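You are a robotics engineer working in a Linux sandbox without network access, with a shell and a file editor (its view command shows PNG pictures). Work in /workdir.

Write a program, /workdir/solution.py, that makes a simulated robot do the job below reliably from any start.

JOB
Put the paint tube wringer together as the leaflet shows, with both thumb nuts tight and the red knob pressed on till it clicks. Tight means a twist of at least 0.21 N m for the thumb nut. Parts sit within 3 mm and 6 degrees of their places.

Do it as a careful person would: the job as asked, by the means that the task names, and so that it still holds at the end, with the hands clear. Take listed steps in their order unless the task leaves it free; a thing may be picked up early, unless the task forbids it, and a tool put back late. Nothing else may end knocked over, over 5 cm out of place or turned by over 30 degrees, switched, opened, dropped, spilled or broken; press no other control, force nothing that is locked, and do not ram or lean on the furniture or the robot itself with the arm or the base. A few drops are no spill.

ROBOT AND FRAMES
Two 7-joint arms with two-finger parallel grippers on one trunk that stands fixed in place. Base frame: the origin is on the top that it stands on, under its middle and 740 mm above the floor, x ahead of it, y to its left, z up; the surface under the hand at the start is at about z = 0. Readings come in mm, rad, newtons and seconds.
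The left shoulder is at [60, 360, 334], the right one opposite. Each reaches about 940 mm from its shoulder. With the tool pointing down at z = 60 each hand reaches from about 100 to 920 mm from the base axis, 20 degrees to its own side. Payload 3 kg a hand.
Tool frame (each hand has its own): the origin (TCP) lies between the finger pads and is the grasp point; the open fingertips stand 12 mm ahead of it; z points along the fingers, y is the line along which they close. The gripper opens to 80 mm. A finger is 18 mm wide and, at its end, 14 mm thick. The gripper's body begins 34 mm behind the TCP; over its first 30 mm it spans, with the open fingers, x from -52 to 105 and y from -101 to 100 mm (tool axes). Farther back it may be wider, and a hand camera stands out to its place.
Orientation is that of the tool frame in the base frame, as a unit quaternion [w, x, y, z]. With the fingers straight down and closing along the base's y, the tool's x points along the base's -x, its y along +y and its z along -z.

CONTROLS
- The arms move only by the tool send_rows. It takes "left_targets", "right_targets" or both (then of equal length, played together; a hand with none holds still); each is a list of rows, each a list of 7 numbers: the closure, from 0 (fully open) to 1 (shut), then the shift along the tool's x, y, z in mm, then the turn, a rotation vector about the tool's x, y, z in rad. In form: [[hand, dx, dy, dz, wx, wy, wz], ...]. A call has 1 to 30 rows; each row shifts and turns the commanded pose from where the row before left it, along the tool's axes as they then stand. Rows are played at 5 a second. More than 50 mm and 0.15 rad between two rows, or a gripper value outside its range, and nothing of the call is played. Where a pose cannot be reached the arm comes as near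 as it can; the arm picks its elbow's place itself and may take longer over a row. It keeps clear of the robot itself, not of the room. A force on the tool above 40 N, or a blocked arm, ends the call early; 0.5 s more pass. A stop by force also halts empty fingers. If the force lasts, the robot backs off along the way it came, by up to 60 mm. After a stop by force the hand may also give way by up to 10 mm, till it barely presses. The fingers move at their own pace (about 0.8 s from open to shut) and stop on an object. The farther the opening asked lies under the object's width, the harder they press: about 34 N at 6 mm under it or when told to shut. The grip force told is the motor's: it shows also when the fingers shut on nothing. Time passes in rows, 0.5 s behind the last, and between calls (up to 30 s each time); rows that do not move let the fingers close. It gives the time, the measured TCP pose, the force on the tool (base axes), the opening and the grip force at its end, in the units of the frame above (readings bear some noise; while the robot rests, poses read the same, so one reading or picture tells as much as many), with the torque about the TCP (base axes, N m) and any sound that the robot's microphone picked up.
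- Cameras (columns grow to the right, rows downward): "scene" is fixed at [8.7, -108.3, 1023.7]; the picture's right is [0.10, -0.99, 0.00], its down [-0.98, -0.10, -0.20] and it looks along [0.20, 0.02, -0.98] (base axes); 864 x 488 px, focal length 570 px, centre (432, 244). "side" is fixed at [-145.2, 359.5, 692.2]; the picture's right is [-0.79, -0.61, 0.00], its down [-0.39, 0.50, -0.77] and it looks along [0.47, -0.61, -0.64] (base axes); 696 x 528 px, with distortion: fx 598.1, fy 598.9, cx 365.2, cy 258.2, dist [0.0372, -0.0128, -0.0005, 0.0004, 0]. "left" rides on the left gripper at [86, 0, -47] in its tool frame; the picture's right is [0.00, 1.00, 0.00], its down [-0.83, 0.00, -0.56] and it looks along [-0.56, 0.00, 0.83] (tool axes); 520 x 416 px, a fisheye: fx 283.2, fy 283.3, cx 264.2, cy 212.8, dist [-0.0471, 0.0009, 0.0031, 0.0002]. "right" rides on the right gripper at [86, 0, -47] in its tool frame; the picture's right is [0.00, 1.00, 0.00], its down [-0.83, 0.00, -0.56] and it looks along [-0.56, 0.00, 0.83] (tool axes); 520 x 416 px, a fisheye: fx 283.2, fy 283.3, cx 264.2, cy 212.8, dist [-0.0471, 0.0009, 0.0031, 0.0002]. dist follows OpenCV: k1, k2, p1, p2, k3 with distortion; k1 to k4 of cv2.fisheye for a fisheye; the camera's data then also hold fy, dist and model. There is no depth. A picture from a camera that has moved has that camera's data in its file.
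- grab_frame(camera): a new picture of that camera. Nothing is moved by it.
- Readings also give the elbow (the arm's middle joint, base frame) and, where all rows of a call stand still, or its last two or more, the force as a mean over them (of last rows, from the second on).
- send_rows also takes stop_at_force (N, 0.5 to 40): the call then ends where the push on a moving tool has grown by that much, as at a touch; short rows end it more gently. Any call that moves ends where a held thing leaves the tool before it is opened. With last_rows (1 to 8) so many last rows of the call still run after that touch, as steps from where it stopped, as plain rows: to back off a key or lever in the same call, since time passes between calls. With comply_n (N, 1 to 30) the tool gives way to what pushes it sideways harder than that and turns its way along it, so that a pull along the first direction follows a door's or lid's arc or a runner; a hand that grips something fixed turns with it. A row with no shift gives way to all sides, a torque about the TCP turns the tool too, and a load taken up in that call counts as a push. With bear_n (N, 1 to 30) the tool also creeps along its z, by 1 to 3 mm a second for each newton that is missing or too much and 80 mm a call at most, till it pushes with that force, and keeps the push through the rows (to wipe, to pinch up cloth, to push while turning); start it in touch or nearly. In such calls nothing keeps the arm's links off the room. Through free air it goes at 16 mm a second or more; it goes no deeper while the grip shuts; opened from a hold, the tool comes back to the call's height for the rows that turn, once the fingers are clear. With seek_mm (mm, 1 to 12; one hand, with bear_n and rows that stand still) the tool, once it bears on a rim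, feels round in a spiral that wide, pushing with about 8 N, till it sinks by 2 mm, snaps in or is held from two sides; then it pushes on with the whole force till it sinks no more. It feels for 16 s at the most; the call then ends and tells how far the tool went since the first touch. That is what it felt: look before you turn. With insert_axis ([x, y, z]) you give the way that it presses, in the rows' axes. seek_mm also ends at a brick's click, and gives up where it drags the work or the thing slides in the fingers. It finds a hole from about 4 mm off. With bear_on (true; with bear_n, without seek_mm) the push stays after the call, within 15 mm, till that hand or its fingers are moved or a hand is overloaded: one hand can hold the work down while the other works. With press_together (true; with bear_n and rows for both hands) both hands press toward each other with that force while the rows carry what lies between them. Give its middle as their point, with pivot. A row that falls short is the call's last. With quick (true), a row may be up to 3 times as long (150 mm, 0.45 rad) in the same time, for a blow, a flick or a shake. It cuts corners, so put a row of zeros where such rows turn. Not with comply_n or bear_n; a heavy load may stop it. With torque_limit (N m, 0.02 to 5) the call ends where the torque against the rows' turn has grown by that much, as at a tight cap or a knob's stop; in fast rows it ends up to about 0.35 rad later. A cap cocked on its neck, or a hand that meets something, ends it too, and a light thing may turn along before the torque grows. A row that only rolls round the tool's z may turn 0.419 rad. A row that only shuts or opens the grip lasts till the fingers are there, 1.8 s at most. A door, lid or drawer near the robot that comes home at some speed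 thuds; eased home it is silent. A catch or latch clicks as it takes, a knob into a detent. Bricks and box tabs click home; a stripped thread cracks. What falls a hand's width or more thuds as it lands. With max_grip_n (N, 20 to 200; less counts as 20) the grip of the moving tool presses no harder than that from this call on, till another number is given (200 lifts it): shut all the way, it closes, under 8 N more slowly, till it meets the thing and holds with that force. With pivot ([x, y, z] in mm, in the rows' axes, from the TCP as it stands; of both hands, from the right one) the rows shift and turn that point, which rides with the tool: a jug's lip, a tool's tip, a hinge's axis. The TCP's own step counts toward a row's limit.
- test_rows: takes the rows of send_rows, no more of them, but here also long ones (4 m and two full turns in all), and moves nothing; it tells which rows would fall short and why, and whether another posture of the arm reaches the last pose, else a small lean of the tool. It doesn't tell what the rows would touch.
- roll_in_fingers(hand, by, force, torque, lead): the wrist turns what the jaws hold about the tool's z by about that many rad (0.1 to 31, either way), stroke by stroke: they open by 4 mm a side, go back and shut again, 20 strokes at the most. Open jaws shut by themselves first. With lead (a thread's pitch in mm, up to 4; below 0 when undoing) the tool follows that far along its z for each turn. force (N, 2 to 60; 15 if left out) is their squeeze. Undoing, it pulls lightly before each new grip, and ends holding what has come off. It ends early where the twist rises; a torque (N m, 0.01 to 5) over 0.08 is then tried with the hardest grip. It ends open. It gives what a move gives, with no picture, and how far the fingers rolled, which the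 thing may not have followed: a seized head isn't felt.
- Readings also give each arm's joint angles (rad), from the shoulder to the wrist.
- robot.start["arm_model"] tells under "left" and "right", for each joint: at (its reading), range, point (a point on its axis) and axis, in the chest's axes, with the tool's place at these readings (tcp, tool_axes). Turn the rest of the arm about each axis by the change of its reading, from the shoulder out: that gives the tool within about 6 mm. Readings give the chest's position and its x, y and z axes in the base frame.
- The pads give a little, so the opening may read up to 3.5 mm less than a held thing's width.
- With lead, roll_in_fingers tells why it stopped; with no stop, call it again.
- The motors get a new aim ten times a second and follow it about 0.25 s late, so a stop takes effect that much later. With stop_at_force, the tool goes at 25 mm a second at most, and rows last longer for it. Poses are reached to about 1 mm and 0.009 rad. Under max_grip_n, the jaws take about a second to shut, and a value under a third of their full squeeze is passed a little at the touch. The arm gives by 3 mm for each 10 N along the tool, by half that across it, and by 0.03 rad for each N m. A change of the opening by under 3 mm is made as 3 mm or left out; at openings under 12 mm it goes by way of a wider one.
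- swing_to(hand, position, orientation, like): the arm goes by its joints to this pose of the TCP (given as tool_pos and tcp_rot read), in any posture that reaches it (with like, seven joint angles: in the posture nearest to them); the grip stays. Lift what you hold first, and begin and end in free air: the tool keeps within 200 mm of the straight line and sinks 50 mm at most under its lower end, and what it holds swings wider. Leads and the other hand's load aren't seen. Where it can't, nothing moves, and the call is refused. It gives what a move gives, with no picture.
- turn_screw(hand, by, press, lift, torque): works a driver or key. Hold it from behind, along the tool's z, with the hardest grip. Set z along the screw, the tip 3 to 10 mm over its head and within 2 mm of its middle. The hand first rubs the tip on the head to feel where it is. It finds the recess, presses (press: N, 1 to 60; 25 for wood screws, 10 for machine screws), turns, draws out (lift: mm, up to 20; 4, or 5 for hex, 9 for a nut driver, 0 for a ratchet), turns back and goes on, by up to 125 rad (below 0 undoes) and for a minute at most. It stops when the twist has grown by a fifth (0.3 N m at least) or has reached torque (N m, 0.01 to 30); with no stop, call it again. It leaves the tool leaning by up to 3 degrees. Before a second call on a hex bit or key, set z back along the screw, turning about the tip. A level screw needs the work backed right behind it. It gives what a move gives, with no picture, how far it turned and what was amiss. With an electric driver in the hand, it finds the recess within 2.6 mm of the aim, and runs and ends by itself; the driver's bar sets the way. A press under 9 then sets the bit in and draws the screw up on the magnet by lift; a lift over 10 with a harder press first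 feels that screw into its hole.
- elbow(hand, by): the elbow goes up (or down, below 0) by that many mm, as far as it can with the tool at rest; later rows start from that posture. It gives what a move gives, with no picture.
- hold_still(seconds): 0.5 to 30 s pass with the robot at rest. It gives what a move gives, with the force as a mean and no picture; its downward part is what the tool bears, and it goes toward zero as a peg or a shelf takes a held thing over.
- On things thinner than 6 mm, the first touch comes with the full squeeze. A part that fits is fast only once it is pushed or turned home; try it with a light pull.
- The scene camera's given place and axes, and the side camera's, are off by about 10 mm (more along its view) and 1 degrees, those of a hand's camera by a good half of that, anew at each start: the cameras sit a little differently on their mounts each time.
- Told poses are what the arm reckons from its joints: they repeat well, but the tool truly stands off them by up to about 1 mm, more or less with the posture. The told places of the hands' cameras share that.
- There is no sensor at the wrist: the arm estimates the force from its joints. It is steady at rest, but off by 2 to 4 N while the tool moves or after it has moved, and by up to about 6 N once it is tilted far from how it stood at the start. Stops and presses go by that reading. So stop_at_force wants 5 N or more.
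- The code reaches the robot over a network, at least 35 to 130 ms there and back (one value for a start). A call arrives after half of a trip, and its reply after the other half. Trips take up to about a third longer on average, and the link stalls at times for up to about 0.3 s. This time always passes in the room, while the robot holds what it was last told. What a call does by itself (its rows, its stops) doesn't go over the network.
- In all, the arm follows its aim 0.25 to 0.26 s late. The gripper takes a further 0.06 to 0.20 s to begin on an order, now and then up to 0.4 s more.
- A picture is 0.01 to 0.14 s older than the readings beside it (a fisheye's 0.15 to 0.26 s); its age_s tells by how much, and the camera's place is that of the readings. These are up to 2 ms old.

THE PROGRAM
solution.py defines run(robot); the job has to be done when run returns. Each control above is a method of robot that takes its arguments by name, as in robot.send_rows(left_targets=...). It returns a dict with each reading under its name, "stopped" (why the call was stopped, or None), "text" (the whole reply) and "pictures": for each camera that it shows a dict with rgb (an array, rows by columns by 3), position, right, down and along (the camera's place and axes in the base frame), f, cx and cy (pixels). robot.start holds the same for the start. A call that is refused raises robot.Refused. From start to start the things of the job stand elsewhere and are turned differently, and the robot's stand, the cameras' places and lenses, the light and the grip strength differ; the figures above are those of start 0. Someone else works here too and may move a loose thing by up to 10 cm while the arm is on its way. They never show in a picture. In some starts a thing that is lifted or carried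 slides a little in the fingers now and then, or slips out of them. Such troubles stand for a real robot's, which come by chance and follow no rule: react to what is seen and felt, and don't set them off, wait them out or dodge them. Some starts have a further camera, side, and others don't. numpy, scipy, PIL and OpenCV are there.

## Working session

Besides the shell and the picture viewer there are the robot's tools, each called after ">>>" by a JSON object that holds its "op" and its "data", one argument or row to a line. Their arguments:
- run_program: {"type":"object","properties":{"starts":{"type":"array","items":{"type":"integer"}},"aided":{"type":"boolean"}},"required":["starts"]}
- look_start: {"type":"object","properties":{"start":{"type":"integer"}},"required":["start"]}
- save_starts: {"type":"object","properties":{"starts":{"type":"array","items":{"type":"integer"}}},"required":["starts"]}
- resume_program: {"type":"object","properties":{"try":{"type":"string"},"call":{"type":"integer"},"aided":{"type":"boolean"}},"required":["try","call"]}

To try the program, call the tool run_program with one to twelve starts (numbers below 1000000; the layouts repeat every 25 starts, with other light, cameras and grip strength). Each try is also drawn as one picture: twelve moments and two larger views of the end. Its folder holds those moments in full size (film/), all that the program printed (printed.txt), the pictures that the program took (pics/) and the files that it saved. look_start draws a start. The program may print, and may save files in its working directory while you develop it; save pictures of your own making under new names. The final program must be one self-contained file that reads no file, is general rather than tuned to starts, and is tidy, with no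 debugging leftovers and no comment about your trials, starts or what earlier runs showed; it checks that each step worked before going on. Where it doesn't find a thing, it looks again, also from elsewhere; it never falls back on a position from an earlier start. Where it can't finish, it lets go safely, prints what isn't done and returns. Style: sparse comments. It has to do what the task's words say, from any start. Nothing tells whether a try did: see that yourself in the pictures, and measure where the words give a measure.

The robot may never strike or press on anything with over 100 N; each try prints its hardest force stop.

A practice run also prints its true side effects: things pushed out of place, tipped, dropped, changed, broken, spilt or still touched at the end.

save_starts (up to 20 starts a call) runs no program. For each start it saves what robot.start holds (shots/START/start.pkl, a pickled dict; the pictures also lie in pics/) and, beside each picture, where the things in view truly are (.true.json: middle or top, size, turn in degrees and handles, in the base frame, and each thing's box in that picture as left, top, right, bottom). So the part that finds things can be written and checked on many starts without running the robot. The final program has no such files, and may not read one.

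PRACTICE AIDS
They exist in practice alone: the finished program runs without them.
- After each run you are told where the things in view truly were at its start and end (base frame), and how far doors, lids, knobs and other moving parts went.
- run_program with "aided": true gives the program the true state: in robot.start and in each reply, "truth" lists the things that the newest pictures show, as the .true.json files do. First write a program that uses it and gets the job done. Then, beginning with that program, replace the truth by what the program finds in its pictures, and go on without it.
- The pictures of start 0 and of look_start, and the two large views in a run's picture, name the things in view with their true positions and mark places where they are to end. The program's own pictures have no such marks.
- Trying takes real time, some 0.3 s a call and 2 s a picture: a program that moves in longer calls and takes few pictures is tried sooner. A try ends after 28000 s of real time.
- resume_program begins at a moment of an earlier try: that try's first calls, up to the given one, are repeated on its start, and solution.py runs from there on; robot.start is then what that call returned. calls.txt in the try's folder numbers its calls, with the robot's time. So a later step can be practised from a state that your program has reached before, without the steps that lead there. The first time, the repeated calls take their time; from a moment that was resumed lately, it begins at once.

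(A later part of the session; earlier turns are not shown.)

```bash
cd /workdir; for f in $(ls src/*.py | head -4); do echo "#### $f"; cat $f; done
```

```text
#### src/a_math.py
"""Puts the paint tube wringer together, guided by the hand cameras. Lengths are in mm."""
import contextlib
from itertools import product

import cv2
import numpy as np
from scipy.spatial.transform import Rotation

EX, EY, EZ = np.eye(3)
HAND_DOWN = np.diag([-1.0, 1.0, -1.0, 1.0])


class Failed(Exception):
    """A step did not work out."""


# ---------------------------------------------------------------- poses

def turn(axis, angle):
    x, y, z = axis / np.linalg.norm(axis)
    k = np.array([[0, -z, y], [z, 0, -x], [-y, x, 0]])
    angle = np.asarray(angle, float)[..., None, None]
    return np.eye(3) + np.sin(angle) * k + (1 - np.cos(angle)) * (k @ k)


def pose(position=(0, 0, 0), rotation=np.eye(3)):
    position = np.asarray(position, float)
    out = np.zeros(np.broadcast_shapes(position.shape[:-1], rotation.shape[:-2]) + (4, 4))
    out[..., :3, :3], out[..., :3, 3], out[..., 3, 3] = rotation, position, 1
    return out


def shift(x=0.0, y=0.0, z=0.0):
    return pose((x, y, z))


def spin(axis, degrees):
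    return pose(rotation=turn(axis, np.radians(degrees)))


def inverse(t):
    return np.linalg.inv(t)


def rotate(rotation, vector):
    return np.einsum('...ij,...j->...i', rotation, vector)


def carry(t, points):
    return np.asarray(points, float) @ t[:3, :3].T + t[:3, 3]


def rotvec(rotation):
    return Rotation.from_matrix(rotation).as_rotvec()


def nudge(step):
    return pose(step[:3], Rotation.from_rotvec(step[3:]).as_matrix())


def between(a, b, fraction):
    w = rotvec(a[:3, :3].T @ b[:3, :3])
    return pose(a[:3, 3] + fraction * (b[:3, 3] - a[:3, 3]),
                a[:3, :3] @ Rotation.from_rotvec(fraction * w).as_matrix())


def apart(a, b):
    """Distance and angle in degrees between two poses."""
    return (np.linalg.norm(a[:3, 3] - b[:3, 3]),
            np.degrees(np.linalg.norm(rotvec(a[:3, :3].T @ b[:3, :3]))))


def sampled(waypoints, step):
    out = [waypoints[0]]
    for a, b in zip(waypoints, waypoints[1:]):
        distance, angle = apart(a, b)
        n = max(1, int(np.ceil(max(distance, 2 * angle) / step)))
        out += [between(a, b, (i + 1) / n) for i in range(n)]
    return np.array(out)


def heading(t):
    return np.degrees(np.arctan2(-t[0, 1], t[1, 1]))


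#### src/b_kin.py
# ---------------------------------------------------------------- kinematics

def angle_about(axis, a, b):
    return np.arctan2(np.cross(a, b) @ axis, (a * b).sum(-1) - (a @ axis) * (b @ axis))


def two_turns(outer, inner, a, b, branch):
    """Angles about two crossing axes that together take vector a to vector b."""
    c, normal = outer @ inner, np.cross(outer, inner)
    u = (c * (a @ inner) - b @ outer) / (c * c - 1)
    v = (c * (b @ outer) - a @ inner) / (c * c - 1)
    w = branch * np.sqrt(((a * a).sum(-1) - u * u - v * v - 2 * u * v * c) / (normal @ normal))
    middle = u[:, None] * outer + v[:, None] * inner + w[:, None] * normal
    return angle_about(outer, middle, b), angle_about(inner, a, middle)


class Chain:
    """One arm's joints, and the balls that stand for its links."""

    def __init__(self, start, side):
        model = start['arm_model'][side]
        chest = pose(start['chest position'], np.array(start['chest axes']).T)
        self.rest = np.array(model['at'])
        self.low, self.high = np.array(model['range']).T
        self.points = carry(chest, model['point'])
        self.axes = np.array(model['axis']) @ chest[:3, :3].T
        self.axes /= np.linalg.norm(self.axes, axis=1)[:, None]
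        self.tool = chest @ pose(model['tcp'], Rotation.from_matrix(np.array(model['tool_axes']).T).as_matrix())
        self.shoulder = self.points[1]
        self.foot = self.shoulder * [1, 1, 0]

        hand = 1 if side == 'right' else -1
        shoulder, elbow, wrist = self.points[[1, 3, 5]]
        across, bend, tilt = hand * self.axes[[1, 3, 5]]
        upper = (self.points[2] - shoulder) / np.linalg.norm(self.points[2] - shoulder)
        fore = self.axes[4] * np.sign(self.axes[4] @ (wrist - elbow))
        balls = [(0, self.foot + (2.5, 6.5 * hand, z), 95) for z in (50, 72, 95, 118)]
        balls += [(1, shoulder - z * EZ - y * across, 58) for z, y in ((130, 0), (85, 30), (45, 55), (0, 72), (0, 25))]
        balls += [(2, shoulder + z * upper + y * across, 58)
                  for z, y in ((0, 72), (0, 25), (50, 55), (100, 25), (150, 0), (200, 0))]
        balls += [(3, shoulder + 255 * upper + 20 * bend, 66), (3, elbow + 55 * bend, 62), (4, elbow - 55 * bend, 62)]
        balls += [(5, wrist - z * fore + y * tilt, r) for z, y, r in (
            (330, -20, 66), (270, 0, 60), (215, 10, 58), (165, 50, 45), (115, 80, 38), (65, 85, 40), (0, 75, 54))]
        balls += [(6, wrist, 56)] + [(6, carry(self.tool, (0, 0, -z)), 56) for z in (165, 205, 245)]
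        self.ball_link, self.ball_at, self.ball_radius = (np.array(column) for column in zip(*balls))
        self.trunk = np.flatnonzero(self.ball_link <= 2)
        self.upper = self.trunk[self.ball_link[self.trunk] > 0]
        self.far = np.flatnonzero(self.ball_link >= 5)[-7:]

    def links(self, q):
        out = [np.broadcast_to(np.eye(4), q.shape[:-1] + (4, 4))]
        for i, (point, axis) in enumerate(zip(self.points, self.axes)):
            rotation = turn(axis, q[..., i] - self.rest[i])
            out.append(out[-1] @ pose(point - rotation @ point, rotation))
        return np.stack(out, -3)

    def forward(self, q):
        return self.links(q)[..., 7, :, :] @ self.tool

    def balls(self, links):
        links = links[..., self.ball_link, :, :]
        return rotate(links[..., :3, :3], self.ball_at) + links[..., :3, 3]

    def margin(self, q):
        return np.minimum(q - self.low, self.high - q).min(-1)

    def postures(self, target, spacing=0.06):
        """All joint sets that reach a tool pose, for a row of angles of the last joint."""
        last = np.arange(self.low[6], self.high[6], spacing)
        wrist_branch, shoulder_branch = np.repeat([[1, 1, -1, -1], [1, -1, 1, -1]], len(last), axis=1)
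        d7 = np.tile(last, 4) - self.rest[6]
        (shoulder, elbow, wrist), axes = self.points[[1, 3, 5]], self.axes
        motion, unroll = target @ inverse(self.tool), turn(axes[6], -d7)
        outer = motion[:3, :3] @ unroll
        reach = shoulder - carry(motion, unroll @ (wrist - self.points[6]) + self.points[6])
        fore, upper = wrist - elbow, shoulder - elbow
        bent = angle_about(axes[3], upper, fore)
        with np.errstate(invalid='ignore'):
            cosine = (fore @ fore + upper @ upper - (reach ** 2).sum(-1)) / (2 * np.sqrt((fore @ fore) * (upper @ upper)))
            d4 = np.sign(bent) * np.arccos(cosine) - bent
            unbend = turn(axes[3], -d4)
            d5, d6 = two_turns(axes[4], axes[5], rotate(outer.transpose(0, 2, 1), reach), unbend @ upper - fore, wrist_branch)
            inner = outer @ turn(axes[5], -d6) @ turn(axes[4], -d5) @ unbend
            d1, d2 = two_turns(axes[0], axes[1], np.tile(axes[2], (len(d7), 1)), inner @ axes[2], shoulder_branch)
            d3 = angle_about(axes[2], axes[3], turn(axes[1], -d2) @ turn(axes[0], -d1) @ inner @ axes[3])
            middle = (self.low + self.high) / 2
            q = np.stack([d1, d2, d3, d4, d5, d6, d7], -1) + self.rest
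            q = (q - middle + np.pi) % (2 * np.pi) - np.pi + middle
            return q[self.margin(q) > 0]

    def approach(self, q, positions, rotation=None):
        """One step of least joint motion toward tool positions, and toward a rotation if one is given."""
        links = self.links(q)
        tool = links[:, 7] @ self.tool
        axes = rotate(links[:, 1:, :3, :3], self.axes)
        points = rotate(links[:, 1:, :3, :3], self.points) + links[:, 1:, :3, 3]
        jacobian, error = np.cross(axes, tool[:, None, :3, 3] - points) / 300, (positions - tool[:, :3, 3]) / 300
        if rotation is not None:
            jacobian = np.concatenate([jacobian, axes], -1)
            error = np.c_[error, rotvec(rotation @ tool[:, :3, :3].transpose(0, 2, 1))]
        square = jacobian.transpose(0, 2, 1) @ jacobian + 1e-5 * np.eye(error.shape[1])
        return q + rotate(jacobian, np.linalg.solve(square, error[..., None])[..., 0])

    def follow(self, q, poses):
        """Joint sets along a row of tool poses, as the arm itself goes."""
        out = []
        for target in poses:
            for _ in range(2):
                q = self.approach(q, target[:3, 3], target[:3, :3])
            out.append(q)
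        return np.stack(out, 1)

    def arc(self, start, goal, height, bow):
        """Joint waypoints near the straight line in joint space that carry the tool along at about a height."""
        fractions = np.array([[0.15], [0.38], [0.62], [0.85]])
        q, ends = start + fractions * (goal - start), self.forward(np.array([start, goal]))[:, :3, 3]
        points = ends[0] + (1.2 * fractions - 0.1) * (ends[1] - ends[0])
        points[:, 2] = np.maximum(points[:, 2], height)
        outward = (points - self.foot) * [1, 1, 0]
        points += bow * np.sin(np.pi * fractions) * outward / np.linalg.norm(outward, axis=1)[:, None]
        for _ in range(8):
            q = np.clip(q + np.clip(self.approach(q, points) - q, -0.2, 0.2), self.low + 0.04, self.high - 0.04)
        return [*q, goal]


#### src/c_room.py
# ---------------------------------------------------------------- clearances

FAR = 60.0


class Boxes:
    """Oriented boxes, each given as (x0, x1, y0, y1, z0, z1)."""

    def __init__(self, *spans, poses=None, halves=None):
        if poses is None:
            spans = np.array(spans, float).reshape(-1, 3, 2)
            poses, halves = pose(spans.mean(2)), np.ptp(spans, axis=2) / 2
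        self.poses, self.halves = poses, halves

    def at(self, t, grow=0.0):
        return Boxes(poses=t @ self.poses, halves=self.halves + grow)

    def __add__(self, other):
        return Boxes(poses=np.concatenate([self.poses, other.poses]), halves=np.concatenate([self.halves, other.halves]))

    def distances(self, point):
        return ball_gaps(point[None, None], 0, self.poses, self.halves)[0, 0]

    def without_near(self, point, distance):
        keep = self.distances(point) > distance
        return Boxes(poses=self.poses[keep], halves=self.halves[keep])

    def lowest(self, tools):
        riding = tools[:, None] @ self.poses
        return (riding[..., 2, 3] - (np.abs(riding[..., 2, :3]) * self.halves).sum(-1)).min(1)

    def hide(self, points, eye):
        """Which points have a box between them and the eye."""
        rotations = self.poses[:, :3, :3]
        start = (eye - self.poses[:, None, :3, 3]) @ rotations
        with np.errstate(all='ignore'):
            a, b = ((side * self.halves[:, None] - start) / ((points - eye) @ rotations) for side in (1, -1))
        return (np.minimum(a, b).max(2, initial=0) < np.maximum(a, b).min(2, initial=0.995)).any(0)


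CAMERA_AT = (86, 0, -47)
HAND_BODY = (Boxes((-20, 20, -100, 100, -46, -34), (-24, 24, -102, 102, -70, -46), (-31, 31, -102, 102, -100, -70),
                   (-40, 40, -80, 80, -155, -100), (-52, -24, -19, 19, -79, -43))
             + Boxes((-13, 13, -22, 22, -15, 15)).at(shift(87, 0, -62) @ spin(EY, -34))
             + Boxes((-28, 28, -6, 6, -5, 5)).at(shift(52, 0, -79) @ spin(EY, -22)))


def finger_boxes(opening):
    return Boxes(*[(-x, x, s * (opening / 2 + y0), s * (opening / 2 + y1), z0, z1) for s in (1, -1)
                   for x, y0, y1, z0, z1 in ((9, 0, 14, -7, 12), (10, 6, 21, -18, -7), (11, 12, 28, -34, -18))])


def clears_table(tools, opening):
    return (HAND_BODY.lowest(tools) > 4) & (finger_boxes(opening).lowest(tools) > 1.2)


def ball_gaps(centres, radii, poses, halves):
    """Gaps from balls (n, b) to boxes (n, k) or (k), as an array (n, b, k)."""
    local = (centres[:, None] - poses[..., None, :3, 3]) @ poses[..., :3, :3]
    outside = np.maximum(np.abs(local) - halves[:, None], 0)
    return (np.sqrt((outside ** 2).sum(-1)) - radii).transpose(0, 2, 1)


def box_gaps(tools, moving, fixed):
    """Least gap, by separating axes, between boxes riding on each tool pose and fixed boxes."""
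    if len(tools) > 500:
        return np.r_[box_gaps(tools[:500], moving, fixed), box_gaps(tools[500:], moving, fixed)]
    riding = tools[:, None] @ moving.poses
    near = ball_gaps(riding[..., :3, 3], np.linalg.norm(moving.halves, axis=1), fixed.poses, fixed.halves)
    n, i, j = np.nonzero(near < FAR / 2)
    a, b, ha, hb = riding[n, i], fixed.poses[j], moving.halves[i], fixed.halves[j]
    back = a[:, :3, :3].transpose(0, 2, 1)
    r, t = back @ b[:, :3, :3], rotate(back, b[:, :3, 3] - a[:, :3, 3])
    size = np.abs(r)
    one, two = [1, 2, 0], [2, 0, 1]
    faces = np.maximum(np.abs(t) - ha - rotate(size, hb),
                       np.abs(rotate(r.transpose(0, 2, 1), t)) - hb - rotate(size.transpose(0, 2, 1), ha))
    edges = (np.abs(t[:, two, None] * r[:, one] - t[:, one, None] * r[:, two])
             - ha[:, one, None] * size[:, two] - ha[:, two, None] * size[:, one]
             - hb[:, None, one] * size[:, :, two] - hb[:, None, two] * size[:, :, one])
    edges = np.where(size < 0.999, edges / np.sqrt(np.maximum(1 - r * r, 1e-6)), -FAR)
    near[n, i, j] = np.maximum(faces.max(1), edges.max((1, 2)))
    return np.minimum(near.min((1, 2)), FAR)


class Space:
    """What one arm, with a given hand shape, has to keep clear of."""

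    def __init__(self, arm, other, obstacles, hand):
        self.chain, self.obstacles, self.hand = arm.chain, obstacles, hand
        self.other = (other.chain.balls(other.chain.links(other.q)),
                      other.chain.ball_radius + np.where(other.chain.ball_link > 0, 18, 0))
        self.obstacles += HAND_BODY.at(other.tool, 25)

    def hand_gap(self, tools):
        foot = self.chain.ball_link == 0
        centres = np.r_[self.other[0], self.chain.ball_at[foot]]
        radii = np.r_[self.other[1], self.chain.ball_radius[foot]]
        robot = ball_gaps(centres[None], radii, tools[:, None] @ self.hand.poses, self.hand.halves).min((1, 2))
        return np.minimum(box_gaps(tools, self.hand, self.obstacles), robot)

    def arm_gap(self, q):
        chain = self.chain
        links = chain.links(q)
        balls, radii = chain.balls(links), chain.ball_radius
        moving = chain.ball_link > 1
        room = ball_gaps(balls[:, moving], radii[moving], self.obstacles.poses, self.obstacles.halves)
        other = np.linalg.norm(balls[:, moving, None] - self.other[0], axis=-1) - radii[moving, None] - self.other[1]
        own = (np.linalg.norm(balls[:, chain.far, None] - balls[:, None, chain.trunk], axis=-1)
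               - radii[chain.far, None] - radii[chain.trunk])
        hand = ball_gaps(balls[:, chain.upper], radii[chain.upper],
                         (links[:, 7] @ chain.tool)[:, None] @ self.hand.poses, self.hand.halves)
        gaps = [room.min((1, 2)) - 10, other.min((1, 2)), own.min((1, 2)), hand.min((1, 2)) - 8]
        return np.minimum(np.min(gaps, 0), FAR)

    def gap(self, q):
        return np.minimum(self.arm_gap(q), self.hand_gap(self.chain.forward(q)))

    def ways(self, path):
        """Postures at the start of a straight-lined tool path that can follow it, and their costs."""
        chain = self.chain
        q = chain.postures(path[0])
        q = q[chain.margin(q) > 0.02]
        if len(q):
            q = q[self.arm_gap(q) > 0]
        if not len(q):
            return q, np.zeros(0)
        poses = sampled(path, 14)
        track = chain.follow(q, poses)
        margin = chain.margin(track).min(1)
        stride = np.abs(np.diff(track, axis=1)).max((1, 2), initial=0)
        good = (margin > 0.02) & (stride < 0.3)
        q, track, margin, stride = q[good], track[good], margin[good], stride[good]
        if not len(q):
            return q, np.zeros(0)
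        gap = np.min([self.arm_gap(track[:, i]) for i in {0, len(poses) // 2, len(poses) - 1}], 0)
        elbow = chain.balls(chain.links(q))[:, chain.ball_link == 3, 2].min(1)
        cost = (6 * (1 - np.minimum(margin / 0.2, 1)) ** 2 + 4 * (1 - np.minimum(gap / 30, 1)) ** 2
                + 15 * np.maximum(stride - 0.08, 0) + np.maximum(560 - elbow, 0) / 120)
        return q[gap > 0], cost[gap > 0]

    def route(self, start, goal, loaded, random):
        """Joint waypoints from one posture to another, with more room the farther from both ends."""
        chain = self.chain
        ends = np.array([start, goal])
        end_gaps, end_tools = self.gap(ends), chain.forward(ends)[:, :3, 3]
        low = np.minimum(end_tools.min(0) - 10, (-20, -np.inf, 120))
        high = np.maximum(end_tools.max(0) + 10, (np.inf, np.inf, 620))

        def free(a, b):
            n = int(np.abs(b - a).max() / 0.035) + 2
            line = a + np.linspace(0, 1, n)[:, None] * (b - a)
            for q in (line[::6], line):
                tools = chain.forward(q)
                away = np.linalg.norm(tools[:, None, :3, 3] - end_tools, axis=2)
                need = np.minimum((np.minimum(0.7 * end_gaps, end_gaps - 1) + 0.1 * away).min(1), 22)
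                if ((tools[:, 2, 2] > 0).any() or (tools[:, :3, 3] < low).any() or (tools[:, :3, 3] > high).any()
                        or (self.gap(q) < need).any()):
                    return False
            return True

        line = chain.forward(np.linspace(start, goal, 11))[:, :3, 3]
        tame = np.linalg.norm(line - np.linspace(*end_tools, 11), axis=1).max() < (45 if loaded else 150)
        if tame and free(start, goal):
            return [goal]
        for height, bow in sorted(product((100, 150, 200, 270), (0, 70, 140)), key=sum):
            path = chain.arc(start, goal, height, bow)
            if all(free(a, b) for a, b in zip([start] + path, path)):
                return path
        if free(start, goal):
            return [goal]
        trees = [[[start]], [[goal]]]
        for i in range(700):
            grown, other = trees[i % 2], trees[1 - i % 2]
            aim = start + random.random() * (goal - start) + random.normal(size=7) * random.uniform(0.1, 1.0)
            aim = np.clip(aim, chain.low + 0.03, chain.high - 0.03)
            near = min(grown, key=lambda branch: np.linalg.norm(branch[-1] - aim))
            aim = near[-1] + (aim - near[-1]) * min(1, random.uniform(0.15, 1.0) / np.linalg.norm(aim - near[-1]))
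            if not free(near[-1], aim):
                continue
            grown.append(near + [aim])
            meet = min(other, key=lambda branch: np.linalg.norm(branch[-1] - aim))
            if free(aim, meet[-1]):
                path = grown[-1] + meet[::-1]
                path = path[::-1] if i % 2 else path
                out, at = [], 0
                while at < len(path) - 1:
                    at = next(k for k in range(len(path) - 1, at, -1) if k == at + 1 or free(path[at], path[k]))
                    out.append(path[at])
                return out
        return None


#### src/d_arm.py
# ---------------------------------------------------------------- arm control

class Arm:
    def __init__(self, robot, side):
        self.robot, self.side = robot, side
        self.chain = Chain(robot.start, side)
        self.lens = np.eye(4)
        self.calibrated = False
        self.parked = np.eye(4)
        self.closure = 0.0
        self.held = self.in_hand = self.as_taken = self.held_width = None
        self.way_out = []
        self.clicked = False
        self.read(robot.start)

    def read(self, reply):
        self.reply = reply
        w, x, y, z = reply[self.side + '_tcp_rot']
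        self.tool = pose(reply[self.side + '_tool_pos'], Rotation.from_quat([x, y, z, w]).as_matrix())
        self.q = np.array(reply[self.side + '_joint angles'])
        self.width = reply[self.side + '_gripper_width']
        self.force = np.array(reply[self.side + '_wrist_force'])
        self.clicked |= any(sound in str(reply.get('heard')) for sound in ('click', 'snap'))
        return reply['stopped']

    def rows(self, waypoints, speed):
        rows, at = [], self.tool
        for target in waypoints:
            distance, angle = apart(at, target)
            n = max(1, int(np.ceil(max(distance / (speed / 5), angle / min(8, speed / 10)))))
            for i in range(n):
                step = inverse(between(at, target, i / n)) @ between(at, target, (i + 1) / n)
                rows.append([self.closure, *step[:3, 3].tolist(), *rotvec(step[:3, :3]).tolist()])
            at = target
        return rows

    def play(self, rows, **options):
        for i in range(0, len(rows), 30):
            if self.read(self.robot.send_rows(**{self.side + '_targets': rows[i:i + 30]}, **options)):
                break
        return self.reply['stopped']

    def still(self, count=1):
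        return [[self.closure] + [0.0] * 6] * count

    def move(self, *waypoints, speed=100, **options):
        return self.play(self.rows(waypoints, speed) + self.still(), **options)

    def feel_to(self, target, force=8.0):
        """Goes on gently, and fails at a touch well short of the target."""
        self.way_out.append(self.tool)
        if self.move(target, speed=50, stop_at_force=force) and apart(self.tool, target)[0] > 2.5:
            raise Failed(f'the {self.side} hand met something on its way')

    def back_out(self):
        while self.way_out:
            target = self.way_out.pop()
            if self.move(target, speed=50, stop_at_force=15):
                self.move(target, speed=25, stop_at_force=25)

    def settle_at(self, target, speed, tolerance):
        for attempt in range(5):
            if self.move(target, speed=speed):
                raise Failed(f'the {self.side} hand was stopped: {self.reply["stopped"]}')
            if max(apart(self.tool, target)) < tolerance + 0.1 * attempt:
                return
        if max(apart(self.tool, target)) > 2:
            raise Failed(f'the {self.side} hand cannot reach its pose')

    def can_follow(self, waypoints):
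        text = self.robot.test_rows(**{self.side + '_targets': self.rows(waypoints, 100)[:30]})['text']
        return 'would fall short' not in text

    def open_to(self, width, **options):
        self.closure = float(np.clip(1 - width / 80, 0, 1))
        self.play(self.still(), **options)

    def press(self, way, force, seek):
        self.play(self.still(10), bear_n=force, seek_mm=seek, insert_axis=(way @ self.tool[:3, :3]).tolist())

    def roll(self, **options):
        """Turns what is between the fingers clockwise, and tells whether the torque asked for was reached."""
        stopped = self.read(self.robot.roll_in_fingers(hand=self.side, **options))
        self.closure = 1 - self.width / 80
        print('  roll:', options, self.tool[2, 3], self.reply.get('fingers rolled'), stopped)  # dbg
        return 'torque asked for' in str(stopped)

    def swing(self, q, target=None):
        """Goes straight in joint space, in hops short enough for the arm to make no detour. Tells if it got there."""
        chain, line = self.chain, np.linspace(self.q, q, 11)
        track = chain.forward(line)[:, :3, 3]
        bulge = np.linalg.norm(track - np.linspace(track[0], track[-1], 11), axis=1).max()
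        if bulge < 100 and track[:, 2].min() > min(track[0, 2], track[-1, 2]) - 25:
            goal = chain.forward(q) if target is None else target
            x, y, z, w = Rotation.from_matrix(goal[:3, :3]).as_quat().tolist()
            try:
                if self.read(self.robot.swing_to(hand=self.side, position=goal[:3, 3].tolist(),
                                                 orientation=[w, x, y, z], like=q.tolist())):
                    raise Failed(f'the {self.side} arm was stopped: {self.reply["stopped"]}')
                reached, wanted = chain.balls(chain.links(np.array([self.q, q])))
                return np.linalg.norm(reached - wanted, axis=1).max() < 60
            except self.robot.Refused:
                if np.abs(q - self.q).max() < 0.3:
                    return False
        return self.swing(line[5]) and self.swing(q, target)

    def links(self):
        upper = self.chain.ball_link > 0
        return Boxes(poses=pose(self.chain.balls(self.chain.links(self.q))[upper]),
                     halves=np.outer(self.chain.ball_radius[upper], [0.85] * 3))
```

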